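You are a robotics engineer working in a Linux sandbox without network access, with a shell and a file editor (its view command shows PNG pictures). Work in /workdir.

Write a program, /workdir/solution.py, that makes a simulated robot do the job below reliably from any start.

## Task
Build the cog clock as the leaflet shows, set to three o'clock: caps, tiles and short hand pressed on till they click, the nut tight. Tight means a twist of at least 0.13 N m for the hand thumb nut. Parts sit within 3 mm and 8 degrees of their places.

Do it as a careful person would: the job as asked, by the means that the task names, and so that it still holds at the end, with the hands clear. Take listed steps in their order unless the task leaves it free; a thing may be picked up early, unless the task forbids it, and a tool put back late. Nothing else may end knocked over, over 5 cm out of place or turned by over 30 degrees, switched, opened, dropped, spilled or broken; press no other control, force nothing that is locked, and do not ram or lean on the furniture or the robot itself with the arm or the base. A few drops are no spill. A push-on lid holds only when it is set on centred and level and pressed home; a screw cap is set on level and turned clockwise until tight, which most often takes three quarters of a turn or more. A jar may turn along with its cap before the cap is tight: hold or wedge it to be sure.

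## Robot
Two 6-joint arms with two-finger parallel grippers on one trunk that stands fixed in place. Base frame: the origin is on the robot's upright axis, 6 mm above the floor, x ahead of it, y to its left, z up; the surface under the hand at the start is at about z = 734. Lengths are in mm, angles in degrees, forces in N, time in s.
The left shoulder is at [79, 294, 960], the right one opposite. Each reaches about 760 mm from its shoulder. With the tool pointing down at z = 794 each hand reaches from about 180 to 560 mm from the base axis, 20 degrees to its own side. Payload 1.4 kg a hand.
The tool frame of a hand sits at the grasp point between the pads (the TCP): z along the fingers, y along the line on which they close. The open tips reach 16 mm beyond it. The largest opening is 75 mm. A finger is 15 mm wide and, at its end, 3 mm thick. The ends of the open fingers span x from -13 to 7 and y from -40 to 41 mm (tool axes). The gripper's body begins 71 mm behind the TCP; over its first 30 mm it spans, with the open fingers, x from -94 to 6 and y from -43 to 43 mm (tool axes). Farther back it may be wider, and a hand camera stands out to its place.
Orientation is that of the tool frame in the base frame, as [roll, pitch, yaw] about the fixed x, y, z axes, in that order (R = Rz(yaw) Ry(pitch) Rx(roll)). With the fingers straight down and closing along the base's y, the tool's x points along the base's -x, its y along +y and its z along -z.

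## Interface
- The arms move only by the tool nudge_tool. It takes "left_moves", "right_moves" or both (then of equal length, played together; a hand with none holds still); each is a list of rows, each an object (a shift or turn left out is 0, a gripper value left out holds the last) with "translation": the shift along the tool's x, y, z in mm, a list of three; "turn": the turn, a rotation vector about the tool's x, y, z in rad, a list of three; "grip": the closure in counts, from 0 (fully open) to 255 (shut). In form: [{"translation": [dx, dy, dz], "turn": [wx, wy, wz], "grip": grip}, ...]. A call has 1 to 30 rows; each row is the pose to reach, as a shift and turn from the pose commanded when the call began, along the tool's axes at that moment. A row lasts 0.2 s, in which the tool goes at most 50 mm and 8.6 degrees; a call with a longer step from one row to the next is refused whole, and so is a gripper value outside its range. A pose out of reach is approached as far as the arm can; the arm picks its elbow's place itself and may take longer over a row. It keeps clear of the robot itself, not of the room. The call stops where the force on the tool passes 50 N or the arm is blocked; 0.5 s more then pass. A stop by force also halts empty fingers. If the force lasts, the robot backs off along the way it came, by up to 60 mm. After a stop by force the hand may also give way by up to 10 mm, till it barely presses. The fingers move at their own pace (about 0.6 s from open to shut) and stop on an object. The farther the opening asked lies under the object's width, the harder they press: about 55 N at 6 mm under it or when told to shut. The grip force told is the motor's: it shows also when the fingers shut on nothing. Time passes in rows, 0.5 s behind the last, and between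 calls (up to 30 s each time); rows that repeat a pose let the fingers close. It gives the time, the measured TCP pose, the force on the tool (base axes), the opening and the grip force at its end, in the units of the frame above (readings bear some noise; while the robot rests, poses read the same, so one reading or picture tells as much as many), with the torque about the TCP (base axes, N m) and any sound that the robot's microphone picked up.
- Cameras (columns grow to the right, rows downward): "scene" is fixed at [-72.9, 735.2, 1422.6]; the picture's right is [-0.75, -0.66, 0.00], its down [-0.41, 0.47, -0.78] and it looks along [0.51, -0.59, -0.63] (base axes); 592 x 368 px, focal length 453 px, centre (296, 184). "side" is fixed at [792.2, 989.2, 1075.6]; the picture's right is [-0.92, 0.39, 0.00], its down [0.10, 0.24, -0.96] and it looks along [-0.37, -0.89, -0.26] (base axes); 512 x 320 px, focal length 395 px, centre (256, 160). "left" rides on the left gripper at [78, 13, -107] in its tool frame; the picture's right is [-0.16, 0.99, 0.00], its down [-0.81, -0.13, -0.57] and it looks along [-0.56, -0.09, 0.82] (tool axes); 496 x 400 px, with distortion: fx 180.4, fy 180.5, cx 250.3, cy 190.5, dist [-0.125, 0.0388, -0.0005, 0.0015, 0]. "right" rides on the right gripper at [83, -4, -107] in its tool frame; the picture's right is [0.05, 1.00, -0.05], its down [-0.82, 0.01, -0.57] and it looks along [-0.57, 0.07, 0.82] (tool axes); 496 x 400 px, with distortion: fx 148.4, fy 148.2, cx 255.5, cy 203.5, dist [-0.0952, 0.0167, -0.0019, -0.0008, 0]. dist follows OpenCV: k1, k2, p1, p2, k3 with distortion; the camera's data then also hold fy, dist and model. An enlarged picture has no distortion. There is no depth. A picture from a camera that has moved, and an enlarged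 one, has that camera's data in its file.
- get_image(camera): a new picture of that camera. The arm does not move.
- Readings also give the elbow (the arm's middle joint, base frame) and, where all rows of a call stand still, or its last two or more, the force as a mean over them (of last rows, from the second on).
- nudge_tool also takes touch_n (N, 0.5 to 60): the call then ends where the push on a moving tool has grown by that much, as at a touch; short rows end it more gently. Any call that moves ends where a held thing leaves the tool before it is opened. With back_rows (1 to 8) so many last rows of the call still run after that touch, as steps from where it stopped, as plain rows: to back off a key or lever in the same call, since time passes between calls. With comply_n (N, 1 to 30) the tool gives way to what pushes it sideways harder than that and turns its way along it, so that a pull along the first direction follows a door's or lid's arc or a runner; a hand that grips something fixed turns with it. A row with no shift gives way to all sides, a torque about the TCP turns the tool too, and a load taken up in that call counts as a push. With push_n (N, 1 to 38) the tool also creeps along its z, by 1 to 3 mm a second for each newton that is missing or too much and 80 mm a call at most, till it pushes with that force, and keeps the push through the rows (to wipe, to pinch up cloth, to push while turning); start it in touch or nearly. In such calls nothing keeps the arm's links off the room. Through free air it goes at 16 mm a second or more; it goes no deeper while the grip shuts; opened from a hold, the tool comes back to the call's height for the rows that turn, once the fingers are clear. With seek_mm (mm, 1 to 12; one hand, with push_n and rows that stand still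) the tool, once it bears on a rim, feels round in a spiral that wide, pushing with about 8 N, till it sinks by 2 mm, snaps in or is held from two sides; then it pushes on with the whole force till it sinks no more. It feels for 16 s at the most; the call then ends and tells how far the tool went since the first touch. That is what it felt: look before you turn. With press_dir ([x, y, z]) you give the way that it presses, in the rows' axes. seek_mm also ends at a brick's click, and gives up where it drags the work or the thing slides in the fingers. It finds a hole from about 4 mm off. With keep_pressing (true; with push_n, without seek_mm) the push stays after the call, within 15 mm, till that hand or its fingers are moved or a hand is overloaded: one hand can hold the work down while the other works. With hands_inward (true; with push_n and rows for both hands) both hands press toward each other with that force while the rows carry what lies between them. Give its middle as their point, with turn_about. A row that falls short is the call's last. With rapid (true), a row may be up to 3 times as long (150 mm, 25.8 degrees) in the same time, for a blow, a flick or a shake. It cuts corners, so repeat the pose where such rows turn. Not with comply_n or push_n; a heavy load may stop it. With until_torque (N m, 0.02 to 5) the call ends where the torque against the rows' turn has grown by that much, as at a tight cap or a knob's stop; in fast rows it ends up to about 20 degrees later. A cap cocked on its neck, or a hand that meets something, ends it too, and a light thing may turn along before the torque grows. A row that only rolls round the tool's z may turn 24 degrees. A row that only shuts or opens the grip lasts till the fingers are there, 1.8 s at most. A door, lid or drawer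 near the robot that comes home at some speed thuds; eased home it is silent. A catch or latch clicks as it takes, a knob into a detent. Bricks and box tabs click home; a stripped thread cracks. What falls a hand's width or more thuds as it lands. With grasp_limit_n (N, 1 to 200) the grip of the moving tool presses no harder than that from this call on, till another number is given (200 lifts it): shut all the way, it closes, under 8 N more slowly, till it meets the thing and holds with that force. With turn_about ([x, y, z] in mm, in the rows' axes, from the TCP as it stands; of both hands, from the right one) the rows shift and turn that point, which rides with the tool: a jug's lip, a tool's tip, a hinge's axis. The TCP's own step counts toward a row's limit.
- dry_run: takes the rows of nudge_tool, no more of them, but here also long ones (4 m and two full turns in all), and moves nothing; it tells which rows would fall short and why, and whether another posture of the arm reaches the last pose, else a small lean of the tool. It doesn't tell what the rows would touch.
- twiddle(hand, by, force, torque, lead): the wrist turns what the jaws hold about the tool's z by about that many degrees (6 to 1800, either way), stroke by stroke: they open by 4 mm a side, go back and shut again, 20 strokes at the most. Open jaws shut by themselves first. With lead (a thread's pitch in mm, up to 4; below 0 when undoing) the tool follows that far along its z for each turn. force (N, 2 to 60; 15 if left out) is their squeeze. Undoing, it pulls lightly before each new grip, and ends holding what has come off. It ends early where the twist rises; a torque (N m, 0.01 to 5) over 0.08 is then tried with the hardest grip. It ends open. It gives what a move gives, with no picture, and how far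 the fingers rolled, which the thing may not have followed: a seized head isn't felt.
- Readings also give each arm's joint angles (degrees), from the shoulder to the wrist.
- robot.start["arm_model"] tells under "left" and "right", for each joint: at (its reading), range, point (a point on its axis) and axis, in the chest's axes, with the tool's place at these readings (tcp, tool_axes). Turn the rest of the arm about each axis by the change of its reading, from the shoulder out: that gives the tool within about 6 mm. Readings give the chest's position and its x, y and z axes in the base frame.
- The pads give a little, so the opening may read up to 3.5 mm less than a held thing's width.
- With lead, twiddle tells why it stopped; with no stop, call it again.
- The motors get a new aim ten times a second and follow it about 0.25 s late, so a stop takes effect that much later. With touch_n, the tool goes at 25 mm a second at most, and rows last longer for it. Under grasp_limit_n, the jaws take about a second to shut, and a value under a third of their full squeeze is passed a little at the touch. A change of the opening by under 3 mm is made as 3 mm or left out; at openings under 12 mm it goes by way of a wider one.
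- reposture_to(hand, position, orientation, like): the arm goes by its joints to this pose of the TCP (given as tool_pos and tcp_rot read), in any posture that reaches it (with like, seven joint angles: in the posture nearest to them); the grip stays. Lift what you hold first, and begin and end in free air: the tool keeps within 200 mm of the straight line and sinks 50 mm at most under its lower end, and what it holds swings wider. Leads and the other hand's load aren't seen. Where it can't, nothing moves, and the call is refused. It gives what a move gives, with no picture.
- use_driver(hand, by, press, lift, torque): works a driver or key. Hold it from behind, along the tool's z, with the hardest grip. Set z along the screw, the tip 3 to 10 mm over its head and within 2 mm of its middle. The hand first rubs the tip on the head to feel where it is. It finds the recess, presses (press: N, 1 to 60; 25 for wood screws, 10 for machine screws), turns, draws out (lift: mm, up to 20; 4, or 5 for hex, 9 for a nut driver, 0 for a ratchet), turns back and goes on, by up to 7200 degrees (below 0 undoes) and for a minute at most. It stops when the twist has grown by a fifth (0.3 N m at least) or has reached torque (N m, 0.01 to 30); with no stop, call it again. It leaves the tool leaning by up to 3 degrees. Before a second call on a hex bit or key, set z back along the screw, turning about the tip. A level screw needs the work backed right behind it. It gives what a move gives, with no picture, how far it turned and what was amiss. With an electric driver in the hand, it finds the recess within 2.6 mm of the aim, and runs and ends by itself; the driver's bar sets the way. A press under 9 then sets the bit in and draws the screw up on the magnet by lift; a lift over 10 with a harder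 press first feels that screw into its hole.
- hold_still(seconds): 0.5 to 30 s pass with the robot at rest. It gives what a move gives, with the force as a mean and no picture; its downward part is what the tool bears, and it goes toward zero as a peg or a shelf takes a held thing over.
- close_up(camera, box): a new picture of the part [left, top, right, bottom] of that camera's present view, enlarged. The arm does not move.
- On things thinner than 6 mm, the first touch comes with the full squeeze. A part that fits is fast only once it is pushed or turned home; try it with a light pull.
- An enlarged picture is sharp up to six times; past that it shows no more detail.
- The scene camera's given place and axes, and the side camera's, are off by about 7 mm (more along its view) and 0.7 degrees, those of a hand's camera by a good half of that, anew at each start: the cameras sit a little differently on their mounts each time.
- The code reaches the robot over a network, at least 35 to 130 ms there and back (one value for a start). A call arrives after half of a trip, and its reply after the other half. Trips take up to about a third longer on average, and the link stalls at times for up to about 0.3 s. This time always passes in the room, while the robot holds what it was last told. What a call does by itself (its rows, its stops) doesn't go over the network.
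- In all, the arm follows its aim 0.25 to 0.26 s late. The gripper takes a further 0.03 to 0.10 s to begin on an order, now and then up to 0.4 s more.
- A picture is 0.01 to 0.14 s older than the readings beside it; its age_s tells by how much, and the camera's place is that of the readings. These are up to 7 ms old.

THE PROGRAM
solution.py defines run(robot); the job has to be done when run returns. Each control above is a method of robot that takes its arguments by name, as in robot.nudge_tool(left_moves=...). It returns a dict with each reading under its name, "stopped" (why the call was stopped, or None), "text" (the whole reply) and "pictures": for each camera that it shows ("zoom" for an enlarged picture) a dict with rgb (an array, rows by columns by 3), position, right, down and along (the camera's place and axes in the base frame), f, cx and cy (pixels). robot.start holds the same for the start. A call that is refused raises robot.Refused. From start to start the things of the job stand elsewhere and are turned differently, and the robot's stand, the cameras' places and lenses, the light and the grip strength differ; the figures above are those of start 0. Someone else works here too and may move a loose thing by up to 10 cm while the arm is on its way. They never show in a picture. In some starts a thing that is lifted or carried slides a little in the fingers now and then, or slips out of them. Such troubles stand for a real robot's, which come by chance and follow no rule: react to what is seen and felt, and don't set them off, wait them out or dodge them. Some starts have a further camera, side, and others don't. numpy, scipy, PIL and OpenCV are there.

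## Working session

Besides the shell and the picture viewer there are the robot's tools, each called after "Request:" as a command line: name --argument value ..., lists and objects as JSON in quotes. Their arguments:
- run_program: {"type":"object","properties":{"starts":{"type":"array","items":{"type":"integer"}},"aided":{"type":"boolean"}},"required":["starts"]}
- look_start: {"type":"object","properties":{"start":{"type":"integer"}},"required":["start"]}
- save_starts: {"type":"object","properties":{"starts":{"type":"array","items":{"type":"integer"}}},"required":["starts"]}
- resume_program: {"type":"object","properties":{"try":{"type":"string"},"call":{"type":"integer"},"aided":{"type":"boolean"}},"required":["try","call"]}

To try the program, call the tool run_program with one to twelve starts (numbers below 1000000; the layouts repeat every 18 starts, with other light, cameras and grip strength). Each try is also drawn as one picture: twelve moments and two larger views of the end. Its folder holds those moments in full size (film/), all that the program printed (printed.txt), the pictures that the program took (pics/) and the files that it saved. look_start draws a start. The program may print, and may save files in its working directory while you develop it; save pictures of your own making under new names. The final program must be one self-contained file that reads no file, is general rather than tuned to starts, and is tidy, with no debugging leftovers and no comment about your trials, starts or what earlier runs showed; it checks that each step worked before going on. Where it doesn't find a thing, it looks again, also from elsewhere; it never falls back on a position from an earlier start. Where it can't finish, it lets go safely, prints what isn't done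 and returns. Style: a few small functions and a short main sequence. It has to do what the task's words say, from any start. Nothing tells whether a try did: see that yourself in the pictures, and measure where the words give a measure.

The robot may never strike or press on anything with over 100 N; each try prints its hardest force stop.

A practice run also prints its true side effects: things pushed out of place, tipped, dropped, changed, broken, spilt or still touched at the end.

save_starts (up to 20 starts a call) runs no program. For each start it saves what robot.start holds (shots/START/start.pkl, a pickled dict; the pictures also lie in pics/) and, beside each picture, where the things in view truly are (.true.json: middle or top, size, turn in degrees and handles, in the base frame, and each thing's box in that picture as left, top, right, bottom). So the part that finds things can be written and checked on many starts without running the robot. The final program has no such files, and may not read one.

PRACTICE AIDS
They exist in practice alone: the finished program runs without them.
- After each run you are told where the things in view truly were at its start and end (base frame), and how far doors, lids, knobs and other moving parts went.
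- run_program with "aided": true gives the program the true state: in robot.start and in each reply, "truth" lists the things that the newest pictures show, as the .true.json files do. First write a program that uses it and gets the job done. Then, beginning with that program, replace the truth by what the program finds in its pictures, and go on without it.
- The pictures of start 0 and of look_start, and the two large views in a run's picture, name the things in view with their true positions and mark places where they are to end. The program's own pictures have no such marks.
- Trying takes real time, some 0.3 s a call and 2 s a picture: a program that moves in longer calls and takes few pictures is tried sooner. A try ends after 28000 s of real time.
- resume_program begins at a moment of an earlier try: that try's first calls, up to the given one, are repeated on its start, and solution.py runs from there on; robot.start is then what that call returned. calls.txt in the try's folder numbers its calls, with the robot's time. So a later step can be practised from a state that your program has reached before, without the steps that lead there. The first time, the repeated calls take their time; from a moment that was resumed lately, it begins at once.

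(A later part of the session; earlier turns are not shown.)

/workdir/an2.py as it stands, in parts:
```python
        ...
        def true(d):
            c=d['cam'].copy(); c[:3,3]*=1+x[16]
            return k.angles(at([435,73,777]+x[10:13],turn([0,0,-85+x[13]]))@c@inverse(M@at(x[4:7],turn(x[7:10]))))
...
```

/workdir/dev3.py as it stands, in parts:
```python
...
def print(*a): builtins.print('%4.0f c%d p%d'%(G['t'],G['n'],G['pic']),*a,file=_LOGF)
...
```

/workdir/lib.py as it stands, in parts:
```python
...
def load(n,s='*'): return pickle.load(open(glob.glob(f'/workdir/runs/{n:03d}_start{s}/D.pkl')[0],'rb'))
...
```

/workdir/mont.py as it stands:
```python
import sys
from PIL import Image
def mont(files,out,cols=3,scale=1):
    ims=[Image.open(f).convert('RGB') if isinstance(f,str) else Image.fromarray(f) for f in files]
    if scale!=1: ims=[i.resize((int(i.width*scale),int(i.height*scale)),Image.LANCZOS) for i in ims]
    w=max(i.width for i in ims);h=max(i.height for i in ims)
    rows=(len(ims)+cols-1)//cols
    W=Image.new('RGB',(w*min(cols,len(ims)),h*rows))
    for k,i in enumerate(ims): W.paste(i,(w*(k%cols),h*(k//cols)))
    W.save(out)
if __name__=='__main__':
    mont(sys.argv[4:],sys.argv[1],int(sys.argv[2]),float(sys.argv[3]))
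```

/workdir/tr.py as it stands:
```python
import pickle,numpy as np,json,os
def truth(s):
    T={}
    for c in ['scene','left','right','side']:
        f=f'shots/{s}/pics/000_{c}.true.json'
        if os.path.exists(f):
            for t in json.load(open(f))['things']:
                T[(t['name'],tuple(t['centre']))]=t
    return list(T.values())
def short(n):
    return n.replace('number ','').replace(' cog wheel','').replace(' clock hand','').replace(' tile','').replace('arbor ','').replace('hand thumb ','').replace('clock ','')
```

```bash
cd /workdir && cat dev3.py mk.sh sh.py; grep -n "PART" runs/055_start90/log.txt | tail -20; tail -90 runs/055_start90/log.txt | cut -c1-220
```

```text
# ---- development harness (not part of the final file): logs to log.txt, pictures to D.pkl (stream), states to S.pkl
import pickle,time,traceback,os,builtins,sys,functools
cv2.setNumThreads(1)
np.set_printoptions(suppress=True,linewidth=170,precision=1)
START=int(os.getcwd().split('start')[-1]); _LOGF=open('log.txt','w',buffering=1); _DF=open('D.pkl','wb'); _SF=open('S.pkl','wb')
T0=time.time(); G=dict(n=0,t=0,pic=-1,rt=0.,arms=[],q=0)
def print(*a): builtins.print('%4.0f c%d p%d'%(G['t'],G['n'],G['pic']),*a,file=_LOGF)
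def pv(T): return np.r_[T[:3,3],turn_of(T)]
def extra(t): return ' | '.join(l for l in t.split('\n') if l and not l.startswith(('left_','right_','chest','time','left joints','right joints','stops so far')) and 'joints allow' not in l)
class Counting:
    def __init__(s,r): s._r=r; s.start=r.start; s.Refused=r.Refused
    def __getattr__(s,n):
        f=getattr(s._r,n)
        def g(**k):
            t=time.time()
            if t-T0>M.get('LIMIT',3600): raise TimeoutError
            try: r=f(**k)
            finally: G['n']+=1; G['rt']+=time.time()-t
            G['t']=r.get('time') or G['t']; e=extra(r['text'])
            if e and (n!='close_up' or 'heard' in e): print('   !',n,e[:200])
            return r
        return g
def wrap(owner,name):
    def deco(after):
        f=owner[name] if isinstance(owner,dict) else getattr(owner,name)
        def g(*a,**k): return after(f,*a,**k)
        owner.__setitem__(name,g) if isinstance(owner,dict) else setattr(owner,name,g)
    return deco
M=globals()
@wrap(Arm,'__init__')
def _(f,s,*a): f(s,*a); G['arms'].append(s)
@wrap(Arm,'look')
def _(f,s,centre,radius):
    v=f(s,centre,radius); G['pic']+=1
    pickle.dump(dict(tag=sys._getframe(2).f_code.co_name,side=s.side,rgb=v.image.astype(np.uint8),f=v.focal,cx=v.centre[0]+.5,cy=v.centre[1]+.5,pose=v.pose,clear=np.packbits(v.clear),centre=np.array(centre),radius=radius,t=G['t'],tool=s.pose,opening=s.opening,hold=s.hold,part=s.part and s.part.name,panel=s.bench.panel,scale=s.bench.scale,n=G['n'],done=[p.done for p in s.bench.parts]),_DF); _DF.flush()
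    return v
@wrap(M,'match')
def _(f,*a,**k): r=f(*a,**k); G['q']=r[0]; G['P']=r[1]; G.setdefault('qs',[]).append(r); return r
def snap(tag):
    arms=G['arms']; b=arms[0].bench
    pickle.dump(dict(tag=tag,n=G['n'],pic=G['pic'],bench={k:v for k,v in vars(b).items() if k not in('parts','shape')},arms=[{**{k:v for k,v in vars(a).items() if k in('offsets','mount','bracket','order','jaws','order_known','parked','hold','clicked')},'part':a.part and b.parts.index(a.part)} for a in arms],parts=[(p.pose,p.trust,p.last_seen,p.done) for p in b.parts]),_SF); _SF.flush()
def where(p): b=G['arms'][0].bench; return '%s z%+.1f tilt %.0f'%(p.pose[:2,3].round(),apply(p.pose,p.points)[:,2].min()-b.mat_pose[2,3],tilt(p.pose))
@wrap(M,'calibrate')
def _(f,arms,b): f(arms,b); print('calibrated',pv(b.panel),'%.3f'%b.scale,*[a.offsets for a in arms]); peek(arms[0].robot,'scene',apply(b.mat_pose,(0,310,110)),330,'leaflet.png'); snap('survey')
@wrap(M,'survey')
def _(f,arms,b): f(arms,b); print('surveyed',b.mat.ravel(),'missing',[p.name for p in b.parts if p.pose is None])
@wrap(M,'search')
def _(f,arms,p): print(' search',p.name,p.last_seen); f(arms,p)
@wrap(M,'rate')
def _(f,*a): r=f(*a); G.setdefault('hits',[]).append(r); return r
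@wrap(M,'identify')
def _(f,v,b,spot,*a,**k):
    old=[p.pose for p in b.parts]; f(v,b,spot,*a,**k); G['qs']=[]
    top=' '.join('%s %.2f'%(h[2].name,h[0]) for h in sorted(G['hits'],key=lambda h:-h[0])[:2])
    new=[p for p,o in zip(b.parts,old) if p.pose is not o]
    print('  id' if new else '  no',*[p.name+' '+where(p) for p in new] or [spot.round()],'(',top,')'); G['hits']=[]
@wrap(M,'build_in')
def _(f,arms,p): p.done or (snap(p.name),print('PART',p.name)); return f(arms,p)
@wrap(M,'choose_grip')
def _(f,arms,p,d):
    a,g,direct=r=f(arms,p,d); T=p.pose@g; print(' plan',a.side,'lean %.0f/%.0f j4 %.0f'%(180-tilt(g),180-tilt(T),a.linkage.angles(T)[2]),'direct' if direct else 'STAGED','cost %.1f'%trouble(a,p,p.pose,g[None])[0]); return r
@wrap(Arm,'creep')
def _(f,s,P):
    e=lambda:apply(s.pose,16*Z)-apply(P,16*Z); e0=e(); n=G['n']; f(s,P); 'p0' in G or print('  creep',e0,G['n']-n,e(),'F',s.force)
@wrap(M,'sight_held')
def _(f,a,*x):
    h=a.hold; G['qs']=[]
    try: return f(a,*x)
    finally:
        d=np.r_[a.hold[:3,3]-h[:3,3],turn_of(a.hold@inverse(h))]; G['qh']=G['qs'][0][0] if G['qs'] else 0
        if sys._getframe(2).f_code.co_name=='pick' or abs(d).max()>1.5 or G['qh']<.2: print('  held',*['%.2f'%q for q,_ in G['qs']],'vis %.1f'%G.get('vis',1),'open',G.get('soft'),'%s/%s'%(a.opening,a.reply[a.side+'_gripper_force']),d)
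@wrap(M,'match_panel')
def _(f,*a): G['qs']=[]; r=f(*a); G['q']=max(q for q,_ in G['qs']); return r
@wrap(M,'track_panel')
def _(f,a,*v):
    old=a.bench.panel
    try: G['pan']=f(a,*v); return G['pan']
    finally:
        d=pv(inverse(old)@a.bench.panel)[[0,1,5]]
        if G['q']<.28 or abs(d).max()>4: print('  panel %.2f'%G['q'],d)
@wrap(M,'sight_seat')
def _(f,a,seat): r=f(a,seat); print('  seat %.2f %.2f'%(G['qh'],G['q']),pv(inverse(r[0])@a.pose@a.hold),'F',a.force); return r
@wrap(M,'choose_seat')
def _(f,a): r=f(a); print('  seatcost %.1f j4 %.0f'%(r[1],a.linkage.angles(a.bench.panel@r[0]@inverse(a.hold))[2])); return r
@wrap(M,'set_down')
def _(f,arms,a): p=a.part; f(arms,a); print(' set down',p.name,p.last_seen)
@wrap(M,'press')
def _(f,a,h): G['F']=[]; f(a,h); print('  press',G.pop('F')[:-1],'clicked' if a.bench.clicked else 'NO CLICK')
@wrap(M,'choose_prop')
def _(f,a,T):
    r=f(a,T); print('  prop',None if r is None else '%s lean %.0f dist %.0f'%(apply(inverse(a.bench.panel)@r,16*Z).round(),180-tilt(r),norm(r[:3,3]-T[:3,3]))); return r
@wrap(M,'ready_stroke')
def _(f,a,*x):
    if G.pop('rs',None): print('  MISS',G['rs0'])
    n=G['n']; s=f(a,*x); G['rs']=G['rs0']='r%.1f n%d %s'%(x[-1],G['n']-n,apply(a.pose-s[0],16*Z)); return s
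@wrap(Arm,'grip')
def _(f,a,j,**k):
    f(a,j,**k)
    if j==0 and k: G['soft']='%s/%s'%(a.opening,a.reply[a.side+'_gripper_force'])
@wrap(Bench,'unhidden')
def _(f,*a): r=f(*a); G['vis']=r[1]; return r
@wrap(M,'sight_seated')
def _(f,a,p,P):
    q,e=f(a,p,P)
    try: return q,e
    finally: print('  confirm %.2f'%q,e[:3,3],'tilt %.0f'%tilt(e),'' if p.round else 'yaw %.1f'%turn_of(e)[2])
@wrap(M,'tighten')
def _(f,arms,p): snap('tighten'); G['p0']=arms[0].bench.panel; f(arms,p); t=100*np.array(G['tw']); print('TIGHT',len(t),'base %.0f sd %.1f'%(np.median(t),t[:50].std()),*np.round(t[-12:]-np.median(t)).astype(int),'panel',pv(inverse(G['p0'])@arms[0].bench.panel)[[0,1,5]])
@wrap(M,'turn_nut')
def _(f,a,s,tw):
    G['tw']=tw; n=len(tw); G['Z']=[]; z=apply(a.pose,16*Z)[2]; o=a.opening; r=f(a,s,tw); print('  stroke',np.round(100*np.array(tw[n:])).astype(int),'T' if r else '','o%.1f dz%.0f'%(o,max(G.pop('Z')[:-2])-z),G.pop('rs'),pv(inverse(G['p0'])@a.bench.panel)[[0,1,5]]); return r
@wrap(Arm,'play')
def _(f,s,poses,*a,**k):
    f(s,poses,*a,**k)
    if 'Z' in G: G['Z'].append(apply(s.pose,16*Z)[2])
    if 'F' in G: G['F'].append(round(norm(s.force)))
_run=run
def run(robot):
    t=time.time()
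    try: (M.get('main') or _run)(Counting(robot))
    except Exception: print(traceback.format_exc()[-1200:])
    b=G['arms'][0].bench; snap('end')
    print('END real %.0f s, in calls %.0f, cpu %.0f'%(time.time()-t,G['rt'],time.process_time()),'rss',__import__('resource').getrusage(0).ru_maxrss//1000,'panel moved',pv(inverse(b.mat_pose)@b.panel)[[0,1,5]])
def stream(path):
    with open(path,'rb') as f:
        while f.peek(1): yield pickle.load(f)
def restore(robot,run,tag):
    S=[s for s in stream(f'/workdir/runs/{run:03d}_start{START}/S.pkl') if s['tag']==tag][0]; now=robot.start; robot.start=pickle.load(open(f'/workdir/shots/{START}/start.pkl','rb'))
    b=Bench(); arms=[Arm(robot,s,b) for s in ('left','right')]; arms[0].partner,arms[1].partner=arms[::-1]
    b.set_out(S['bench']['panel'],S['bench']['scale']); vars(b).update(S['bench'])
    for a,x in zip(arms,S['arms']): a.note(now); vars(a).update(x); a.part=None if x['part'] is None else b.parts[x['part']]
    for p,x in zip(b.parts,S['parts']): p.pose,p.trust,p.last_seen,p.done=x
    G['n']=S['n']; return arms,b
def peek(robot,cam,centre,radius,name):
    c=robot.start['pictures'].get(cam)
    if c is None: return
    l=apply(inverse(camera_pose(c)),centre); u=l[:2]/l[2]*c['f']+[c['cx'],c['cy']]; r=radius/l[2]*c['f']*np.array([1,.7])
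    cv2.imwrite(name,robot.close_up(camera=cam,box=np.clip([u-r,u+r],0,c['rgb'].shape[1::-1]).ravel().round().tolist())['pictures']['zoom']['rgb'][...,::-1])
#!/bin/bash
cd /workdir; cat src/*.py dev3.py "$@" > solution.py
python - <<'P'
import ast,builtins,symtable,glob
src=''.join(open(f).read() for f in sorted(glob.glob('/workdir/src/*.py'))); ast.parse(open('/workdir/solution.py').read())
top=symtable.symtable(src,'s','exec'); known={s.get_name() for s in top.get_symbols() if s.is_assigned() or s.is_imported()}|set(dir(builtins))
def walk(t):
    for s in t.get_symbols():
        if s.is_global() and s.get_name() not in known: print('UNDEFINED',s.get_name(),'in',t.get_name())
        if t.get_type()=='function' and s.is_local() and not s.is_referenced() and s.get_name() not in('_','self','.0') and src.count(s.get_name())<2: print('unused',s.get_name(),t.get_name())
    for c in t.get_children(): walk(c)
walk(top)
for i,l in enumerate(src.split('\n')):
    if len(l)>120: print('LONG',i+1,l[:60])
print(src.count('\n'),'lines')
P
from lib import *
import sys
I=[int(a) for a in sys.argv[3:]]
mont([draw(view_of(d),[],text=f"{i} {d['tag']} t{d['t']:.0f}") for i,d in zip(I,pics(int(sys.argv[1]),sys.argv[2],I))],'v/a.png',4,.7 if len(I)>2 else 1)
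42: 160 c110 p72 PART teal cog
52: 191 c130 p82 PART silver cog
62: 222 c150 p92 PART copper cog
72: 252 c170 p102 PART blue cog
85: 291 c193 p114 PART red cog
97: 331 c219 p128 PART gold cog
109: 368 c245 p142 PART cap at 4
126: 422 c278 p152 PART cap at 8
137: 449 c299 p160 PART cap at 12
154: 508 c333 p170 PART tile IX
171: 566 c367 p180 PART tile VI
196: 666 c412 p205 PART tile III
213: 723 c444 p215 PART tile XII
226: 762 c469 p223 PART short hand
240: 801 c497 p237 PART long hand
 788 c485 p231   seat 0.41 0.46 [-0.4 -0.7 10.6 -0.4  0.2 -0.2] F [ 3.5 -1.9  0.4]
 792 c488 p233   seat 0.24 0.45 [-0.8 -0.4  4.8 -0.1  0.2 -0.1] F [ 4.1 -1.6 -0.6]
 796 c491 p235   seat 0.29 0.45 [-0.2  0.5  1.9  0.2  0.2  0. ] F [-7.2  3.5  0.9]
 798 c492 p235    ! nudge_tool heard: snap
 799 c493 p235   press [12] clicked
 801 c497 p237   confirm 0.32 [ 0.3 -0.3  0.8] tilt 1 yaw -0.4
 801 c497 p237 PART long hand
 801 c497 p237  plan left lean 45/45 j4 36 STAGED cost 59.7
 808 c499 p238   id long hand [720. 172.] z-9.9 tilt 1 ( long hand 0.44 long hand 0.42 )
 812 c502 p238   creep [-1.9 -0.   6.1] 2 [-2.  -0.   5.1] F [-11.2   2.1  15.4]
 818 c505 p238 Trying again: the fingers have missed the long hand.
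 818 c505 p238  search long hand [720.1 171.6 740.6]
 821 c508 p240   id long hand [720. 170.] z-9.2 tilt 1 ( long hand 0.59 nut 0.02 )
 821 c508 p240  plan left lean 55/56 j4 26 STAGED cost 50.0
 825 c510 p241   no [720. 170. 741.] ( long hand 0.29 long hand 0.28 )
 825 c510 p241  search long hand [719.6 169.6 741.1]
 829 c513 p243   id long hand [720. 170.] z-8.7 tilt 1 ( long hand 0.58 nut 0.02 )
 829 c513 p243  plan left lean 55/56 j4 26 STAGED cost 50.2
 834 c515 p244   no [720. 170. 742.] ( long hand 0.31 long hand 0.31 )
 834 c515 p244  search long hand [719.9 170.2 741.6]
 838 c518 p246   id long hand [720. 170.] z-9.3 tilt 1 ( long hand 0.58 nut 0.04 )
 838 c518 p246  plan left lean 55/56 j4 25 STAGED cost 51.6
 843 c520 p247   no [720. 170. 741.] ( long hand 0.28 long hand 0.27 )
 852 c529 p247   creep [-0.4  1.2  4.1] 8 [2.2 2.2 1.1] F [ 1.9  1.  17.7]
 857 c532 p247 Trying again: the fingers have missed the long hand.
 857 c532 p247  search long hand [720.2 170.  741.1]
 860 c535 p249   id long hand [731. 168.] z-8.8 tilt 1 ( long hand 0.58 nut 0.02 )
 860 c535 p249  plan left lean 55/56 j4 36 STAGED cost 46.9
 865 c537 p250   id long hand [731. 169.] z-9.8 tilt 2 ( long hand 0.35 long hand 0.35 )
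 868 c538 p250   creep [-1.2  1.   6.2] 0 [-1.2  1.   6.2] F [-12.2   0.8  13.9]
 873 c541 p250 Trying again: the fingers have missed the long hand.
 873 c541 p250  search long hand [730.8 168.8 740.7]
 877 c544 p252   id long hand [732. 169.] z-8.6 tilt 1 ( long hand 0.59 nut 0.02 )
 877 c544 p252  plan left lean 55/56 j4 36 STAGED cost 46.9
 881 c546 p253   id long hand [731. 169.] z-9.4 tilt 2 ( long hand 0.37 long hand 0.37 )
 885 c548 p253   creep [-0.9  0.9  5.5] 1 [-0.8  1.1  5.3] F [-11.6   1.1  14.4]
 890 c551 p253 Trying again: the fingers have missed the long hand.
 890 c551 p253  search long hand [730.9 169.4 741.1]
 894 c554 p255   id long hand [732. 168.] z-8.8 tilt 1 ( long hand 0.59 nut 0.02 )
 894 c554 p255  plan left lean 55/56 j4 36 STAGED cost 47.6
 898 c556 p256   id long hand [732. 168.] z-9.8 tilt 2 ( long hand 0.37 long hand 0.36 )
 902 c558 p256   creep [-0.6  0.8  6.7] 1 [-0.4  0.7  6.2] F [-11.8   1.2  13.9]
 908 c561 p256 Trying again: the fingers have missed the long hand.
 908 c561 p256  search long hand [731.8 168.2 740.7]
 911 c564 p258   id long hand [732. 169.] z-8.6 tilt 1 ( long hand 0.60 nut 0.03 )
 911 c564 p258  plan left lean 55/56 j4 36 STAGED cost 46.2
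 916 c566 p259   id long hand [732. 166.] z-10.1 tilt 2 ( long hand 0.38 long hand 0.37 )
 918 c567 p259   creep [-0.9  1.1  7.3] 0 [-0.9  1.1  7.3] F [-11.8   1.   14.5]
 924 c570 p259 Trying again: the fingers have missed the long hand.
 924 c570 p259  search long hand [731.9 165.8 740.5]
 928 c573 p261   id long hand [731. 168.] z-8.2 tilt 1 ( long hand 0.58 nut 0.03 )
 928 c573 p261  plan left lean 55/56 j4 36 STAGED cost 44.7
 932 c575 p262   id long hand [731. 168.] z-9.7 tilt 2 ( long hand 0.37 long hand 0.37 )
 936 c577 p262   creep [-1.4  1.   6.6] 1 [-0.9  1.3  6.3] F [-10.4   0.4  14.9]
 942 c580 p262 Trying again: the fingers have missed the long hand.
 942 c580 p262  search long hand [731.  168.1 740.8]
 945 c583 p264   id long hand [731. 168.] z-8.5 tilt 1 ( long hand 0.58 nut 0.01 )
 945 c583 p264  plan left lean 55/56 j4 36 STAGED cost 46.2
 949 c585 p265   id long hand [731. 168.] z-10.2 tilt 2 ( long hand 0.36 long hand 0.36 )
 952 c586 p265   creep [0.2 0.9 7.9] 0 [0.2 0.9 7.9] F [-11.3   1.   14.7]
 958 c589 p265 Trying again: the fingers have missed the long hand.
 958 c589 p265  search long hand [730.8 167.7 740.3]
 961 c592 p267   id long hand [731. 169.] z-8.4 tilt 1 ( long hand 0.58 nut 0.03 )
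 961 c592 p267  plan left lean 55/56 j4 36 STAGED cost 45.9
 966 c594 p268   id long hand [731. 168.] z-9.8 tilt 2 ( long hand 0.36 long hand 0.36 )
 969 c596 p268   creep [-1.1  0.7  6.6] 1 [-0.5  1.6  6.3] F [-11.6   1.8  15.5]
 975 c599 p268 Trying again: the fingers have missed the long hand.
 975 c599 p268  search long hand [730.8 167.7 740.8]
 978 c602 p270   id long hand [731. 168.] z-8.6 tilt 1 ( long hand 0.58 nut 0.01 )
 978 c602 p270  plan left lean 55/56 j4 36 STAGED cost 46.0
 983 c604 p271   id long hand [732. 167.] z-10.1 tilt 1 ( long hand 0.35 long hand 0.35 )
 987 c607 p271   creep [-1.3  0.2  4.7] 2 [-0.4  1.3  3.8] F [-11.3   0.6  14.5]
 993 c610 p271 Trying again: the fingers have missed the long hand.
 993 c610 p271  search long hand [731.8 167.3 740.2]
 996 c613 p273   id long hand [728. 165.] z-8.9 tilt 1 ( long hand 0.59 nut 0.04 )
 996 c613 p273  plan left lean 55/56 j4 41 STAGED cost 46.9
1001 c615 p274   id long hand [727. 165.] z-9.7 tilt 2 ( long hand 0.35 long hand 0.35 )
1004 c616 p274   creep [-0.1  1.3  6.7] 0 [-0.1  1.3  6.7] F [-11.3   1.1  15.3]
1009 c619 p274 Trying again: the fingers have missed the long hand.
1009 c619 p274  search long hand [726.9 164.7 740.8]
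1013 c622 p276   id long hand [728. 165.] z-8.7 tilt 1 ( long hand 0.59 nut 0.03 )
1013 c622 p276  plan left lean 55/56 j4 41 STAGED cost 46.3
1017 c624 p277   id long hand [727. 165.] z-9.3 tilt 1 ( long hand 0.34 long hand 0.34 )
1022 c628 p277   creep [-1.6  0.6  3.9] 3 [-0.5  1.2  1.9] F [-12.2   0.8  14.5]
1026 c631 p278   held 0.28 0.28 0.29 vis 1.0 open 16.7/9.2 15.8/51.7 [ 1.8 -0.6  1.2 12.2  0.6  8.9]
1026 c631 p278   seatcost inf j4 14
1026 c631 p278 Not done: the long hand could not be put on. The nut is not tight; still to be put on: long hand, nut.
1034 c633 p278    ! nudge_tool stopped in row 4 (left hand): the held thing left the tool; the commanded pose is now the measured one
1034 c633 p278 While withdrawing: the long hand is not in the fingers.
1039 c636 p278 END real 1696 s, in calls 1312, cpu 204 rss 192 panel moved [-0.  -0.4 -0.2]
```

```bash
cd /workdir && ls runs/055_start90 runs/055_start90/film | head -40; head -42 runs/055_start90/log.txt | cut -c1-200; python sh.py 55 90 238 240 241 247 250 252 277 278
```

```text
runs/055_start90:
D.pkl
S.pkl
calls.txt
film
film.png
leaflet.png
log.txt
pics
printed.txt
solution.py

runs/055_start90/film:
00_0s.png
01_45s.png
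02_85s.png
03_113s.png
04_166s.png
05_242s.png
06_340s.png
07_473s.png
08_660s.png
09_780s.png
10_911s.png
11_1039s.png
  74 c47 p23 calibrated [509.7 169.2 774.    0.   -0.  -87.1] 0.990 [ 0.8 -0.3  0.2 -1.4  0.5 -2.4] [ 0.2  0.7 -0.9  0.4  1.1 -4.1]
  80 c51 p25   id short hand [ 438. -135.] z-3.9 tilt 0 ( short hand 0.59 long hand 0.34 )
  80 c52 p26   no [ 379. -213.  751.] ( tile IX 0.21 tile XII 0.17 )
  80 c53 p27   id cap at 4 [ 453. -213.] z-5.0 tilt 0 ( cap at 4 0.46 cap at 4 0.45 )
  80 c54 p28   no [ 414. -226.  751.] ( short hand 0.09 tile IX 0.09 )
  80 c55 p29   id tile III [383. -79.] z-2.9 tilt 0 ( tile III 0.64 tile XII 0.35 )
  80 c56 p30   no [ 305. -138.  751.] ( tile III 0.11 tile IX 0.08 )
  80 c57 p31   id tile IX [ 536. -205.] z-2.3 tilt 0 ( tile IX 0.65 tile XII 0.36 )
  80 c58 p32   id cap at 8 [375. -33.] z-5.3 tilt 0 ( cap at 8 0.61 tile XII 0.13 )
  80 c59 p33   id cap at 12 [ 571. -169.] z-4.0 tilt 3 ( cap at 12 0.45 cap at 12 0.45 )
  92 c62 p35   no [ 664. -200.  751.] ( tile VI 0.16 tile IX 0.16 )
  92 c63 p36   no [ 598. -219.  751.] ( cap at 12 0.06 tile XII 0.06 )
  92 c64 p37   no [564. -95. 751.] ( tile III 0.04 tile VI 0.03 )
  92 c65 p38   no [ 554. -212.  751.] ( tile IX 0.65 tile XII 0.29 )
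  92 c66 p39   id nut [537. -50.] z-4.5 tilt 0 ( nut 0.57 cap at 12 0.28 )
 106 c70 p41   no [674.  96. 751.] ( long hand 0.07 tile IX 0.05 )
 106 c71 p42   id tile XII [519.  -2.] z+1.6 tilt 0 ( tile XII 0.63 tile III 0.36 )
 106 c72 p43   no [565. -89. 751.] ( long hand 0.05 short hand 0.04 )
 118 c76 p45   no [357.  45. 751.] ( tile VI 0.20 tile III 0.20 )
 118 c77 p46   no [453.  42. 751.] ( tile IX 0.10 long hand 0.07 )
 118 c78 p47   no [328. -37. 751.] ( long hand 0.08 tile IX 0.06 )
 129 c82 p49   id gold cog [357. 181.] z-2.7 tilt 0 ( gold cog 0.60 nut 0.49 )
 129 c83 p50   no [281. 175. 751.] ( short hand 0.13 tile IX 0.13 )
 129 c84 p51   no [353.  81. 751.] ( tile IX 0.22 tile VI 0.21 )
 129 c85 p52   no [351.  56. 751.] ( tile VI 0.22 tile IX 0.19 )
 129 c86 p53   no [292.  14. 751.] ( tile XII 0.19 tile VI 0.19 )
 137 c89 p55   no [652. 170. 751.] ( long hand 0.13 tile IX 0.10 )
 137 c90 p56   id long hand [719. 171.] z-11.0 tilt 0 ( long hand 0.55 short hand 0.30 )
 137 c91 p57   no [645. 212. 751.] ( short hand 0.07 long hand 0.05 )
 143 c94 p59   id teal cog [610. 392.] z+0.9 tilt 0 ( teal cog 0.56 blue cog 0.26 )
 143 c95 p60   id blue cog [619. 524.] z+1.6 tilt 0 ( blue cog 0.56 teal cog 0.38 )
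 148 c98 p62   id copper cog [361. 362.] z-2.8 tilt 1 ( copper cog 0.60 nut 0.47 )
 148 c99 p63   no [495. 336. 751.] ( long hand 0.13 tile III 0.04 )
 148 c100 p64   no [284. 289. 751.] ( long hand 0.12 tile XII 0.11 )
 148 c101 p65   id red cog [342. 463.] z-0.5 tilt 0 ( red cog 0.49 red cog 0.49 )
 148 c102 p66   id silver cog [405. 511.] z-1.3 tilt 0 ( silver cog 0.50 nut 0.25 )
 156 c105 p68   no [343. 535. 751.] ( tile XII 0.19 tile VI 0.18 )
 156 c106 p69   no [450. 553. 751.] ( tile IX 0.12 tile VI 0.11 )
 160 c109 p71   no [546. 559. 751.] ( tile III 0.08 tile VI 0.08 )
 160 c110 p72   no [508. 558. 751.] ( tile III 0.07 tile IX 0.07 )
 160 c110 p72 surveyed [-380. -153.  378.  146.] missing ['tile VI']
 160 c110 p72 PART teal cog
```

View /workdir/v/a.png

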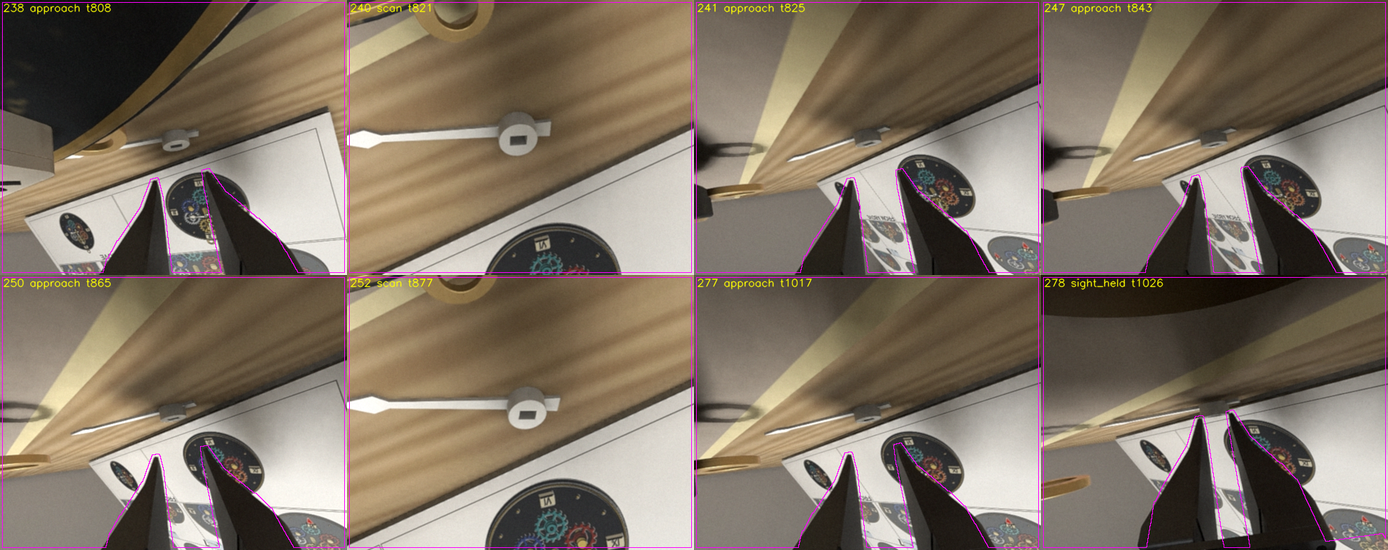

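Request:
save_starts --starts '[90,95]'

```text
shots/90: start.pkl, pics/000_scene.true.json, pics/000_right.true.json, pics/000_left.true.json, pics/000_side.true.json
shots/95: start.pkl, pics/000_scene.true.json, pics/000_right.true.json, pics/000_left.true.json, pics/000_side.true.json
```

```bash
cd /workdir && python - <<'P'
import json
for s in (0,18,36,90):
    d=json.load(open(f'shots/{s}/pics/000_scene.true.json'))
    L=d if isinstance(d,list) else d.get('things') or d
    for t in L:
        if 'long' in str(t.get('name','')) or 'panel' in str(t.get('name','')) or 'leaflet' in str(t.get('name','')): print(s,t)
P
```

```text
0 {'name': 'long clock hand', 'centre': [700.0, 146.0, 738.0], 'size': [101.0, 18.0, 8.0], 'yaw': -111.0, 'tilt': 0, 'foot_top_z': [734.0, 742.0], 'box': [196, 149, 232, 161]}
0 {'name': 'clock panel', 'centre': [515.0, 174.0, 791.0], 'size': [238.0, 259.0, 92.0], 'yaw': -87.0, 'tilt': 0, 'foot_top_z': [745.0, 837.0], 'box': [210, 149, 314, 219]}
18 {'name': 'long clock hand', 'centre': [700.0, 146.0, 738.0], 'size': [101.0, 18.0, 8.0], 'yaw': -111.0, 'tilt': 0, 'foot_top_z': [734.0, 742.0], 'box': [356, 115, 375, 150]}
36 {'name': 'long clock hand', 'centre': [700.0, 146.0, 738.0], 'size': [101.0, 18.0, 8.0], 'yaw': -111.0, 'tilt': 0, 'foot_top_z': [734.0, 742.0], 'box': [199, 211, 220, 217]}
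90 {'name': 'long clock hand', 'centre': [700.0, 146.0, 738.0], 'size': [101.0, 18.0, 8.0], 'yaw': -111.0, 'tilt': 0, 'foot_top_z': [734.0, 742.0], 'box': [364, 247, 399, 258]}
```

View /workdir/runs/055_start90/film/10_911s.png

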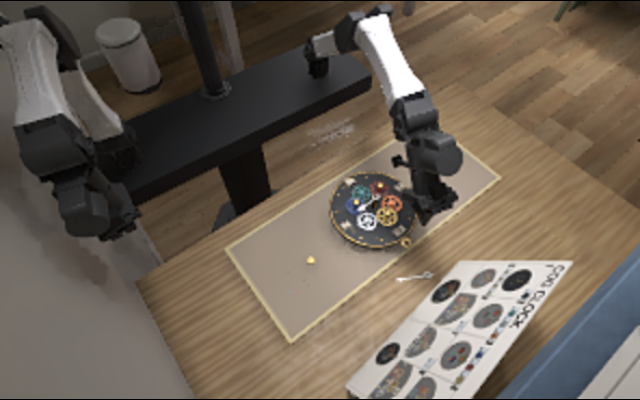

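```bash
cd /workdir && for d in $(ls -d runs/*_start0 runs/*_start54 runs/*_start18 runs/*_start36 runs/*_start72 2>/dev/null); do if [ -f $d/log.txt ] && grep -q "PART long" $d/log.txt; then echo == $d; grep calibrated $d/log.txt; grep -A14 "PART long" $d/log.txt | cut -c1-170; fi; done; sed -n 497,507p runs/055_start90/calls.txt | cut -c1-250
```

```text
== runs/020_start0
  72 c47 p23 calibrated [509.7 169.4 772.8   0.   -0.  -87.1] 0.991 [ 0.8 -0.3  0.4 -1.5  0.5 -2.6] [ 0.2  0.8 -0.7  0.2  1.  -4.3]
 662 c501 p219 PART long hand
 662 c501 p219  plan left lean 50/50 j4 40 STAGED cost 10.4
 668 c503 p220   id long hand [719. 170.] z-10.3 tilt 1 ( long hand 0.43 long hand 0.43 )
 673 c507 p220   creep [-1.4  1.2  1.4] 3 [ 1.6 -0.1  1. ] F [11.1 -1.3  0.8]
 675 c510 p221   held 0.19 0.26 open 16.3 [-0.9 -0.8 -0.7  1.1 -0.  -1. ]
 675 c510 p221   seatcost inf j4 37
 684 c514 p221  set down long hand [419.2  22.7 750.6]
 684 c514 p221  plan left lean 10/10 j4 79 direct cost 0.2
 689 c516 p222   id long hand [419.  24.] z-0.3 tilt 1 ( long hand 0.55 nut 0.23 )
 689 c516 p222  plan left lean 10/10 j4 79 direct cost 0.1
 691 c518 p223   id long hand [420.  24.] z+0.3 tilt 1 ( long hand 0.55 long hand 0.55 )
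 695 c521 p223   creep [-2.  -0.4  1.1] 2 [ 0.7  0.1 -0.1] F [-4.1  3.1  0.6]
 697 c524 p224   held 0.49 open 16.3 [-0.3 -0.  -0.2 -0.  -0.   0.4]
 697 c524 p224   seatcost 0.2 j4 66
 701 c527 p226   seat 0.46 0.54 [-2.   1.1 23.3  0.1  0.5 -0.8] F [ 3.5 -0.3  1. ]
== runs/032_start0
  73 c47 p23 calibrated [509.5 170.  772.7   0.   -0.  -87.1] 0.989 [ 0.8 -0.3  0.5 -1.6  0.5 -2.7] [ 0.3  1.  -0.9  0.2  1.1 -4.3]
 708 c490 p216 PART long hand
 708 c490 p216  plan left lean 50/50 j4 40 STAGED cost 10.3
 715 c492 p217   id long hand [719. 172.] z-10.6 tilt 1 ( long hand 0.43 long hand 0.43 )
 720 c496 p217   creep [-1.   1.6 -0.1] 3 [ 0.5 -0.3 -0.1] F [ 8.5 -0.2 -3.5]
 722 c497 p217    ! nudge_tool stopped in row 1 (left hand): the held thing left the tool; the commanded pose is now the measured one
 725 c499 p217 Trying again: the fingers have missed the long hand.
 725 c499 p217  search long hand [718.6 172.  738.5]
 729 c504 p219   id long hand [730. 163.] z-9.0 tilt 0 ( long hand 0.61 nut 0.23 )
 729 c504 p219  plan left lean 50/50 j4 33 STAGED cost 34.7
 734 c506 p220   id long hand [730. 162.] z-10.6 tilt 1 ( long hand 0.47 long hand 0.46 )
 739 c511 p220   creep [-0.   1.1  0.2] 4 [1.  0.7 2.8] F [ 0.9 -0.9  0.6]
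 742 c514 p221   held 0.34 0.36 vis 1.0 open 16.9/10.0 16.2/46.8 [-0.7 -0.4 -0.5 -0.6  0.  -0.1]
 742 c514 p221   seatcost inf j4 46
 752 c518 p221  set down long hand [419.   22.3 750.4]
 752 c518 p221  plan left lean 10/10 j4 79 direct cost 0.3
== runs/037_start54
  74 c47 p23 calibrated [509.4 169.4 773.2   0.   -0.  -87. ] 0.988 [ 0.8 -0.3  0.5 -1.7  0.5 -2.2] [ 0.2  1.  -1.   0.3  1.1 -4.1]
 868 c526 p249 PART long hand
 868 c526 p249  plan left lean 50/50 j4 41 STAGED cost 9.7
 875 c528 p250   id long hand [720. 171.] z-10.7 tilt 1 ( long hand 0.48 long hand 0.48 )
 878 c530 p250   creep [-1.6  0.3  1.3] 1 [ 0.6 -0.   0.1] F [-11.5   0.8   2.5]
 881 c533 p251   held 0.22 0.26 vis 1.0 open 16.6/15.0 16.6/50.9 [-2.1 -2.  -1.7 -8.1  0.1 -5.8]
 881 c533 p251   seatcost 6.8 j4 65
 891 c537 p251  set down long hand [474.6 487.1 752. ]
 891 c537 p251  plan left lean 10/10 j4 78 direct cost 0.2
 896 c539 p252   id long hand [474. 490.] z-2.9 tilt 1 ( long hand 0.52 long hand 0.52 )
 898 c541 p252   creep [-1.2 -0.1  2.2] 1 [-1.   0.   0.1] F [-6.  -3.1  0.8]
 902 c544 p253   held 0.42 0.42 vis 1.0 open 16.9/14.0 16.9/50.5 [-0.6 -0.1 -0.5  0.3  0.5  1.2]
 902 c544 p253   seatcost 0.2 j4 67
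 906 c547 p255   seat 0.43 0.53 [-3.1 -1.7 25.4 -0.   0.1 -0.9] F [ 0.6 -0.1  2.5]
 910 c550 p257   seat 0.40 0.51 [-0.6  0.8 10.8 -0.1  0.  -0.3] F [-2.4 -0.3  0.5]
 914 c553 p259   seat 0.40 0.52 [-0.8  0.4  6.4 -0.1  0.1 -0.3] F [-5.3  0.9  0.6]
== runs/047_start54
  74 c47 p23 calibrated [509.5 169.3 773.4   0.   -0.  -87.1] 0.988 [ 0.9 -0.2  0.4 -1.7  0.5 -2.2] [ 0.2  0.9 -0.9  0.3  1.1 -4.1]
 910 c571 p261 PART long hand
 910 c571 p261  plan left lean 50/50 j4 41 STAGED cost 10.2
 917 c573 p262   id long hand [719. 170.] z-11.7 tilt 1 ( long hand 0.47 long hand 0.46 )
 920 c574 p262   creep [-0.3  0.5  0.4] 0 [-0.3  0.5  0.4] F [-9.5  0.8  3.5]
 923 c577 p263   held 0.34 0.34 0.35 vis 1.0 open 16.6/15.4 16.2/48.0 [-1.9  0.1 -1.4 -0.  -0.3  0.3]
 923 c577 p263   seatcost inf j4 44
 933 c581 p263  set down long hand [475.5 466.5 750.3]
 933 c581 p263  plan left lean 10/10 j4 81 direct cost 0.2
 938 c583 p264   id long hand [475. 465.] z-1.6 tilt 0 ( long hand 0.51 long hand 0.51 )
 941 c585 p264   creep [-1.4  0.8  1.6] 1 [-1.  -0.  -0.2] F [-4.9 -2.1  1.4]
 944 c588 p265   held 0.43 0.43 vis 1.0 open 16.9/14.4 16.9/50.5 [-1.6  0.2 -1.1  0.1  0.5  0.5]
 944 c588 p265   seatcost 0.2 j4 67
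 950 c591 p265 DROP long hand [-44.5  10.5  55.9]
 950 c591 p265 Trying again: injected slip.
 950 c591 p265 Trying again: the long hand is not in the fingers.
497 801.8 s close_up
498 808.0 s nudge_tool
499 808.1 s close_up
500 810.7 s nudge_tool
501 811.5 s nudge_tool
502 812.3 s nudge_tool
503 815.1 s nudge_tool
504 816.3 s nudge_tool
505 817.6 s nudge_tool
506 820.6 s nudge_tool
507 820.6 s close_up
```

```bash
cd /workdir && cat lib.py an33.py t34.py | head -150; python - <<'P'
import json,glob
import numpy as np
# farthest parts in each layout
for s in range(18):
    T={}
    for f in glob.glob(f'shots/{s}/pics/*.true.json')+glob.glob(f'shots/{s+18}/pics/*.true.json'):
        d=json.load(open(f)); L=d if isinstance(d,list) else d.get('things')
        for t in L: T[(t['name'],round(t['centre'][0]/10))]=t
    pan=[t for t in T.values() if 'panel' in t['name']][0]
    far=sorted([t for t in T.values() if any(k in t['name'] for k in('cog','cap','tile','hand','nut')) and t['centre'][0]>620],key=lambda t:-t['centre'][0])
    print(s,pan['centre'][:2],[(t['name'][:12],[int(c) for c in t['centre']],t['yaw']) for t in far])
P
```

```text
import glob
for _f in sorted(glob.glob('/workdir/src/*.py')): exec(compile(open(_f).read(),_f,'exec'))
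import pickle
from mont import mont
from tr import truth,short
np.set_printoptions(suppress=True,linewidth=170,precision=2)
def draw(v,items,k=1,text=''):
    im=cv2.resize(v.image.astype(np.uint8),None,fx=k,fy=k,interpolation=cv2.INTER_CUBIC)
    m=cv2.resize(v.clear,None,fx=k,fy=k,interpolation=cv2.INTER_NEAREST); im[(m>0)&(cv2.erode(m,np.ones((3,3)))==0)]=(255,0,255)
    for sh,T in items:
        for u in (v.edges(sh,T)[1]+.5)*k: im[int(u[1]):int(u[1])+1+(k>1),int(u[0]):int(u[0])+1+(k>1)]=(0,255,0)
    cv2.putText(im,text,(4,16),0,.5,(255,255,0),1,cv2.LINE_AA)
    return im
def view_of(d):
    v=View(d,d['pose']); v.clear=np.unpackbits(d['clear'])[:v.clear.size].reshape(v.clear.shape); return v
def pv(T): return np.r_[T[:3,3],turn_of(T)]
def load(n,s='*'): return pickle.load(open(glob.glob(f'/workdir/runs/{n:03d}_start{s}/D.pkl')[0],'rb'))
def refit(obs,par,keys,reaches=(8,6,6,4,4,3,3,3,2,2,2)):
    """obs: list of [view, maker(par)->Shape, pose]; fits par[keys] and all poses"""
    for reach in reaches:
        m=len(keys); n=m+6*len(obs); H=np.diag([1.]*m+[.05]*(n-m)); b=np.zeros(n); st=[]
        for g,(v,mk,P) in enumerate(obs):
            sh=mk(par); off,w,sl=v.offsets(sh,P,reach); pts=v.edges(sh,P)[0]
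            idx=norm(apply(P,sh.edges[:,:3])[None]-pts[:,None]).argmin(1); J=np.zeros((len(pts),n))
            for j,k in enumerate(keys):
                e2=mk({**par,k:par[k]+1e-5}).edges
                if len(e2)==len(sh.edges): J[:,j]=((e2-sh.edges)[idx,:3]@P[:3,:3].T*sl[:,3:]).sum(1)/1e-5
            J[:,m+6*g:][:,:6]=sl; H+=J.T@(J*w[:,None]); b+=J.T@(w*off); st.append(np.median(abs(off)))
        x=np.linalg.solve(H,b)
        for j,k in enumerate(keys): par[k]+=x[j]
        for g,o in enumerate(obs): y=x[m+6*g:]; o[2]=at(o[2][:3,3]+y[3:6],turn(y[:3])@o[2])
    print({k:round(float(v),2) for k,v in par.items()},np.array(st)); return par
def stream(path):
    with open(path,'rb') as f:
        while f.peek(1):
            try: yield pickle.load(f)
            except Exception: return
def pics(n,s,I):
    got={}
    for i,d in enumerate(stream(f'/workdir/runs/{n:03d}_start{s}/D.pkl')):
        if i in I: got[i]=d
        if i>=max(I): break
    return [got[i] for i in I]
def crop(v,items,c,ppm=10,size=300,text=''):
    u0=v.project(c); k=v.depth(c)/v.focal*ppm
    A=np.c_[np.eye(2)*k,size/2-u0*k]; im=cv2.warpAffine((255*(v.image/255)**.7).astype(np.uint8),A,(size,size),flags=cv2.INTER_CUBIC)
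    for (sh,P),col in zip(items,((0,255,0),(255,0,0),(0,255,255))):
        for u in v.edges(sh,P)[1]*k+A[:,2]: cv2.circle(im,tuple(map(int,u+.5)),int(ppm>5),col,-1)
    cv2.putText(im,text,(4,16),0,.5,(255,255,0),1,cv2.LINE_AA); return im
from lib import *
def bench_of(d):
    b=Bench(); b.set_out(d['panel'],d['scale'])
    for p,x in zip(b.parts,d['done']): p.done=x
    b.move_panel(d['panel']); return b
if __name__=='__main__':
    ims=[]
    for i,d in zip((222,224,226),pics(32,50,[222,224,226])): ims.append(draw(view_of(d),[(bench_of(d).dial(),d['panel'])],text=str(i)))
    for i,d in zip((261,265,274),pics(32,50,[261,265,274])): ims.append(draw(view_of(d),[(kit(d['scale'])[14].shape,d['tool']@d['hold'])],text=str(i)))
    for i,d in zip((341,419),pics(32,40,[341,419])): ims.append(draw(view_of(d),[],text=str(i)))
    mont(ims,'v/a.png',4,.8)
def main(robot):
    if START==89:
        arms,b=restore(robot,47,'teal cog'); todo=b.parts[:1]
    else:
        arms,b=restore(robot,47,'tile VI'); todo=b.parts[10:11]; L,R=arms
        for a in arms: a.order,a.order_known=a.reading,False
        L.parked,R.parked=False,True; todo[0].lose(shift(336,-69,790))
    for p in todo: build_in(arms,p)
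    withdraw(arms)
0 [515.0, 174.0] [('long clock h', [700, 146, 738], -111.0)]
1 [500.0, 167.0] [('teal cog whe', [702, 428, 740], 158.0), ('long clock h', [632, 18, 749], -45.0)]
2 [545.0, -24.0] [('long clock h', [677, -288, 746], -104.0), ('teal cog whe', [669, 233, 748], 143.0)]Traceback (most recent call last):
  File "<stdin>", line 9, in <module>
IndexError: list index out of range
```

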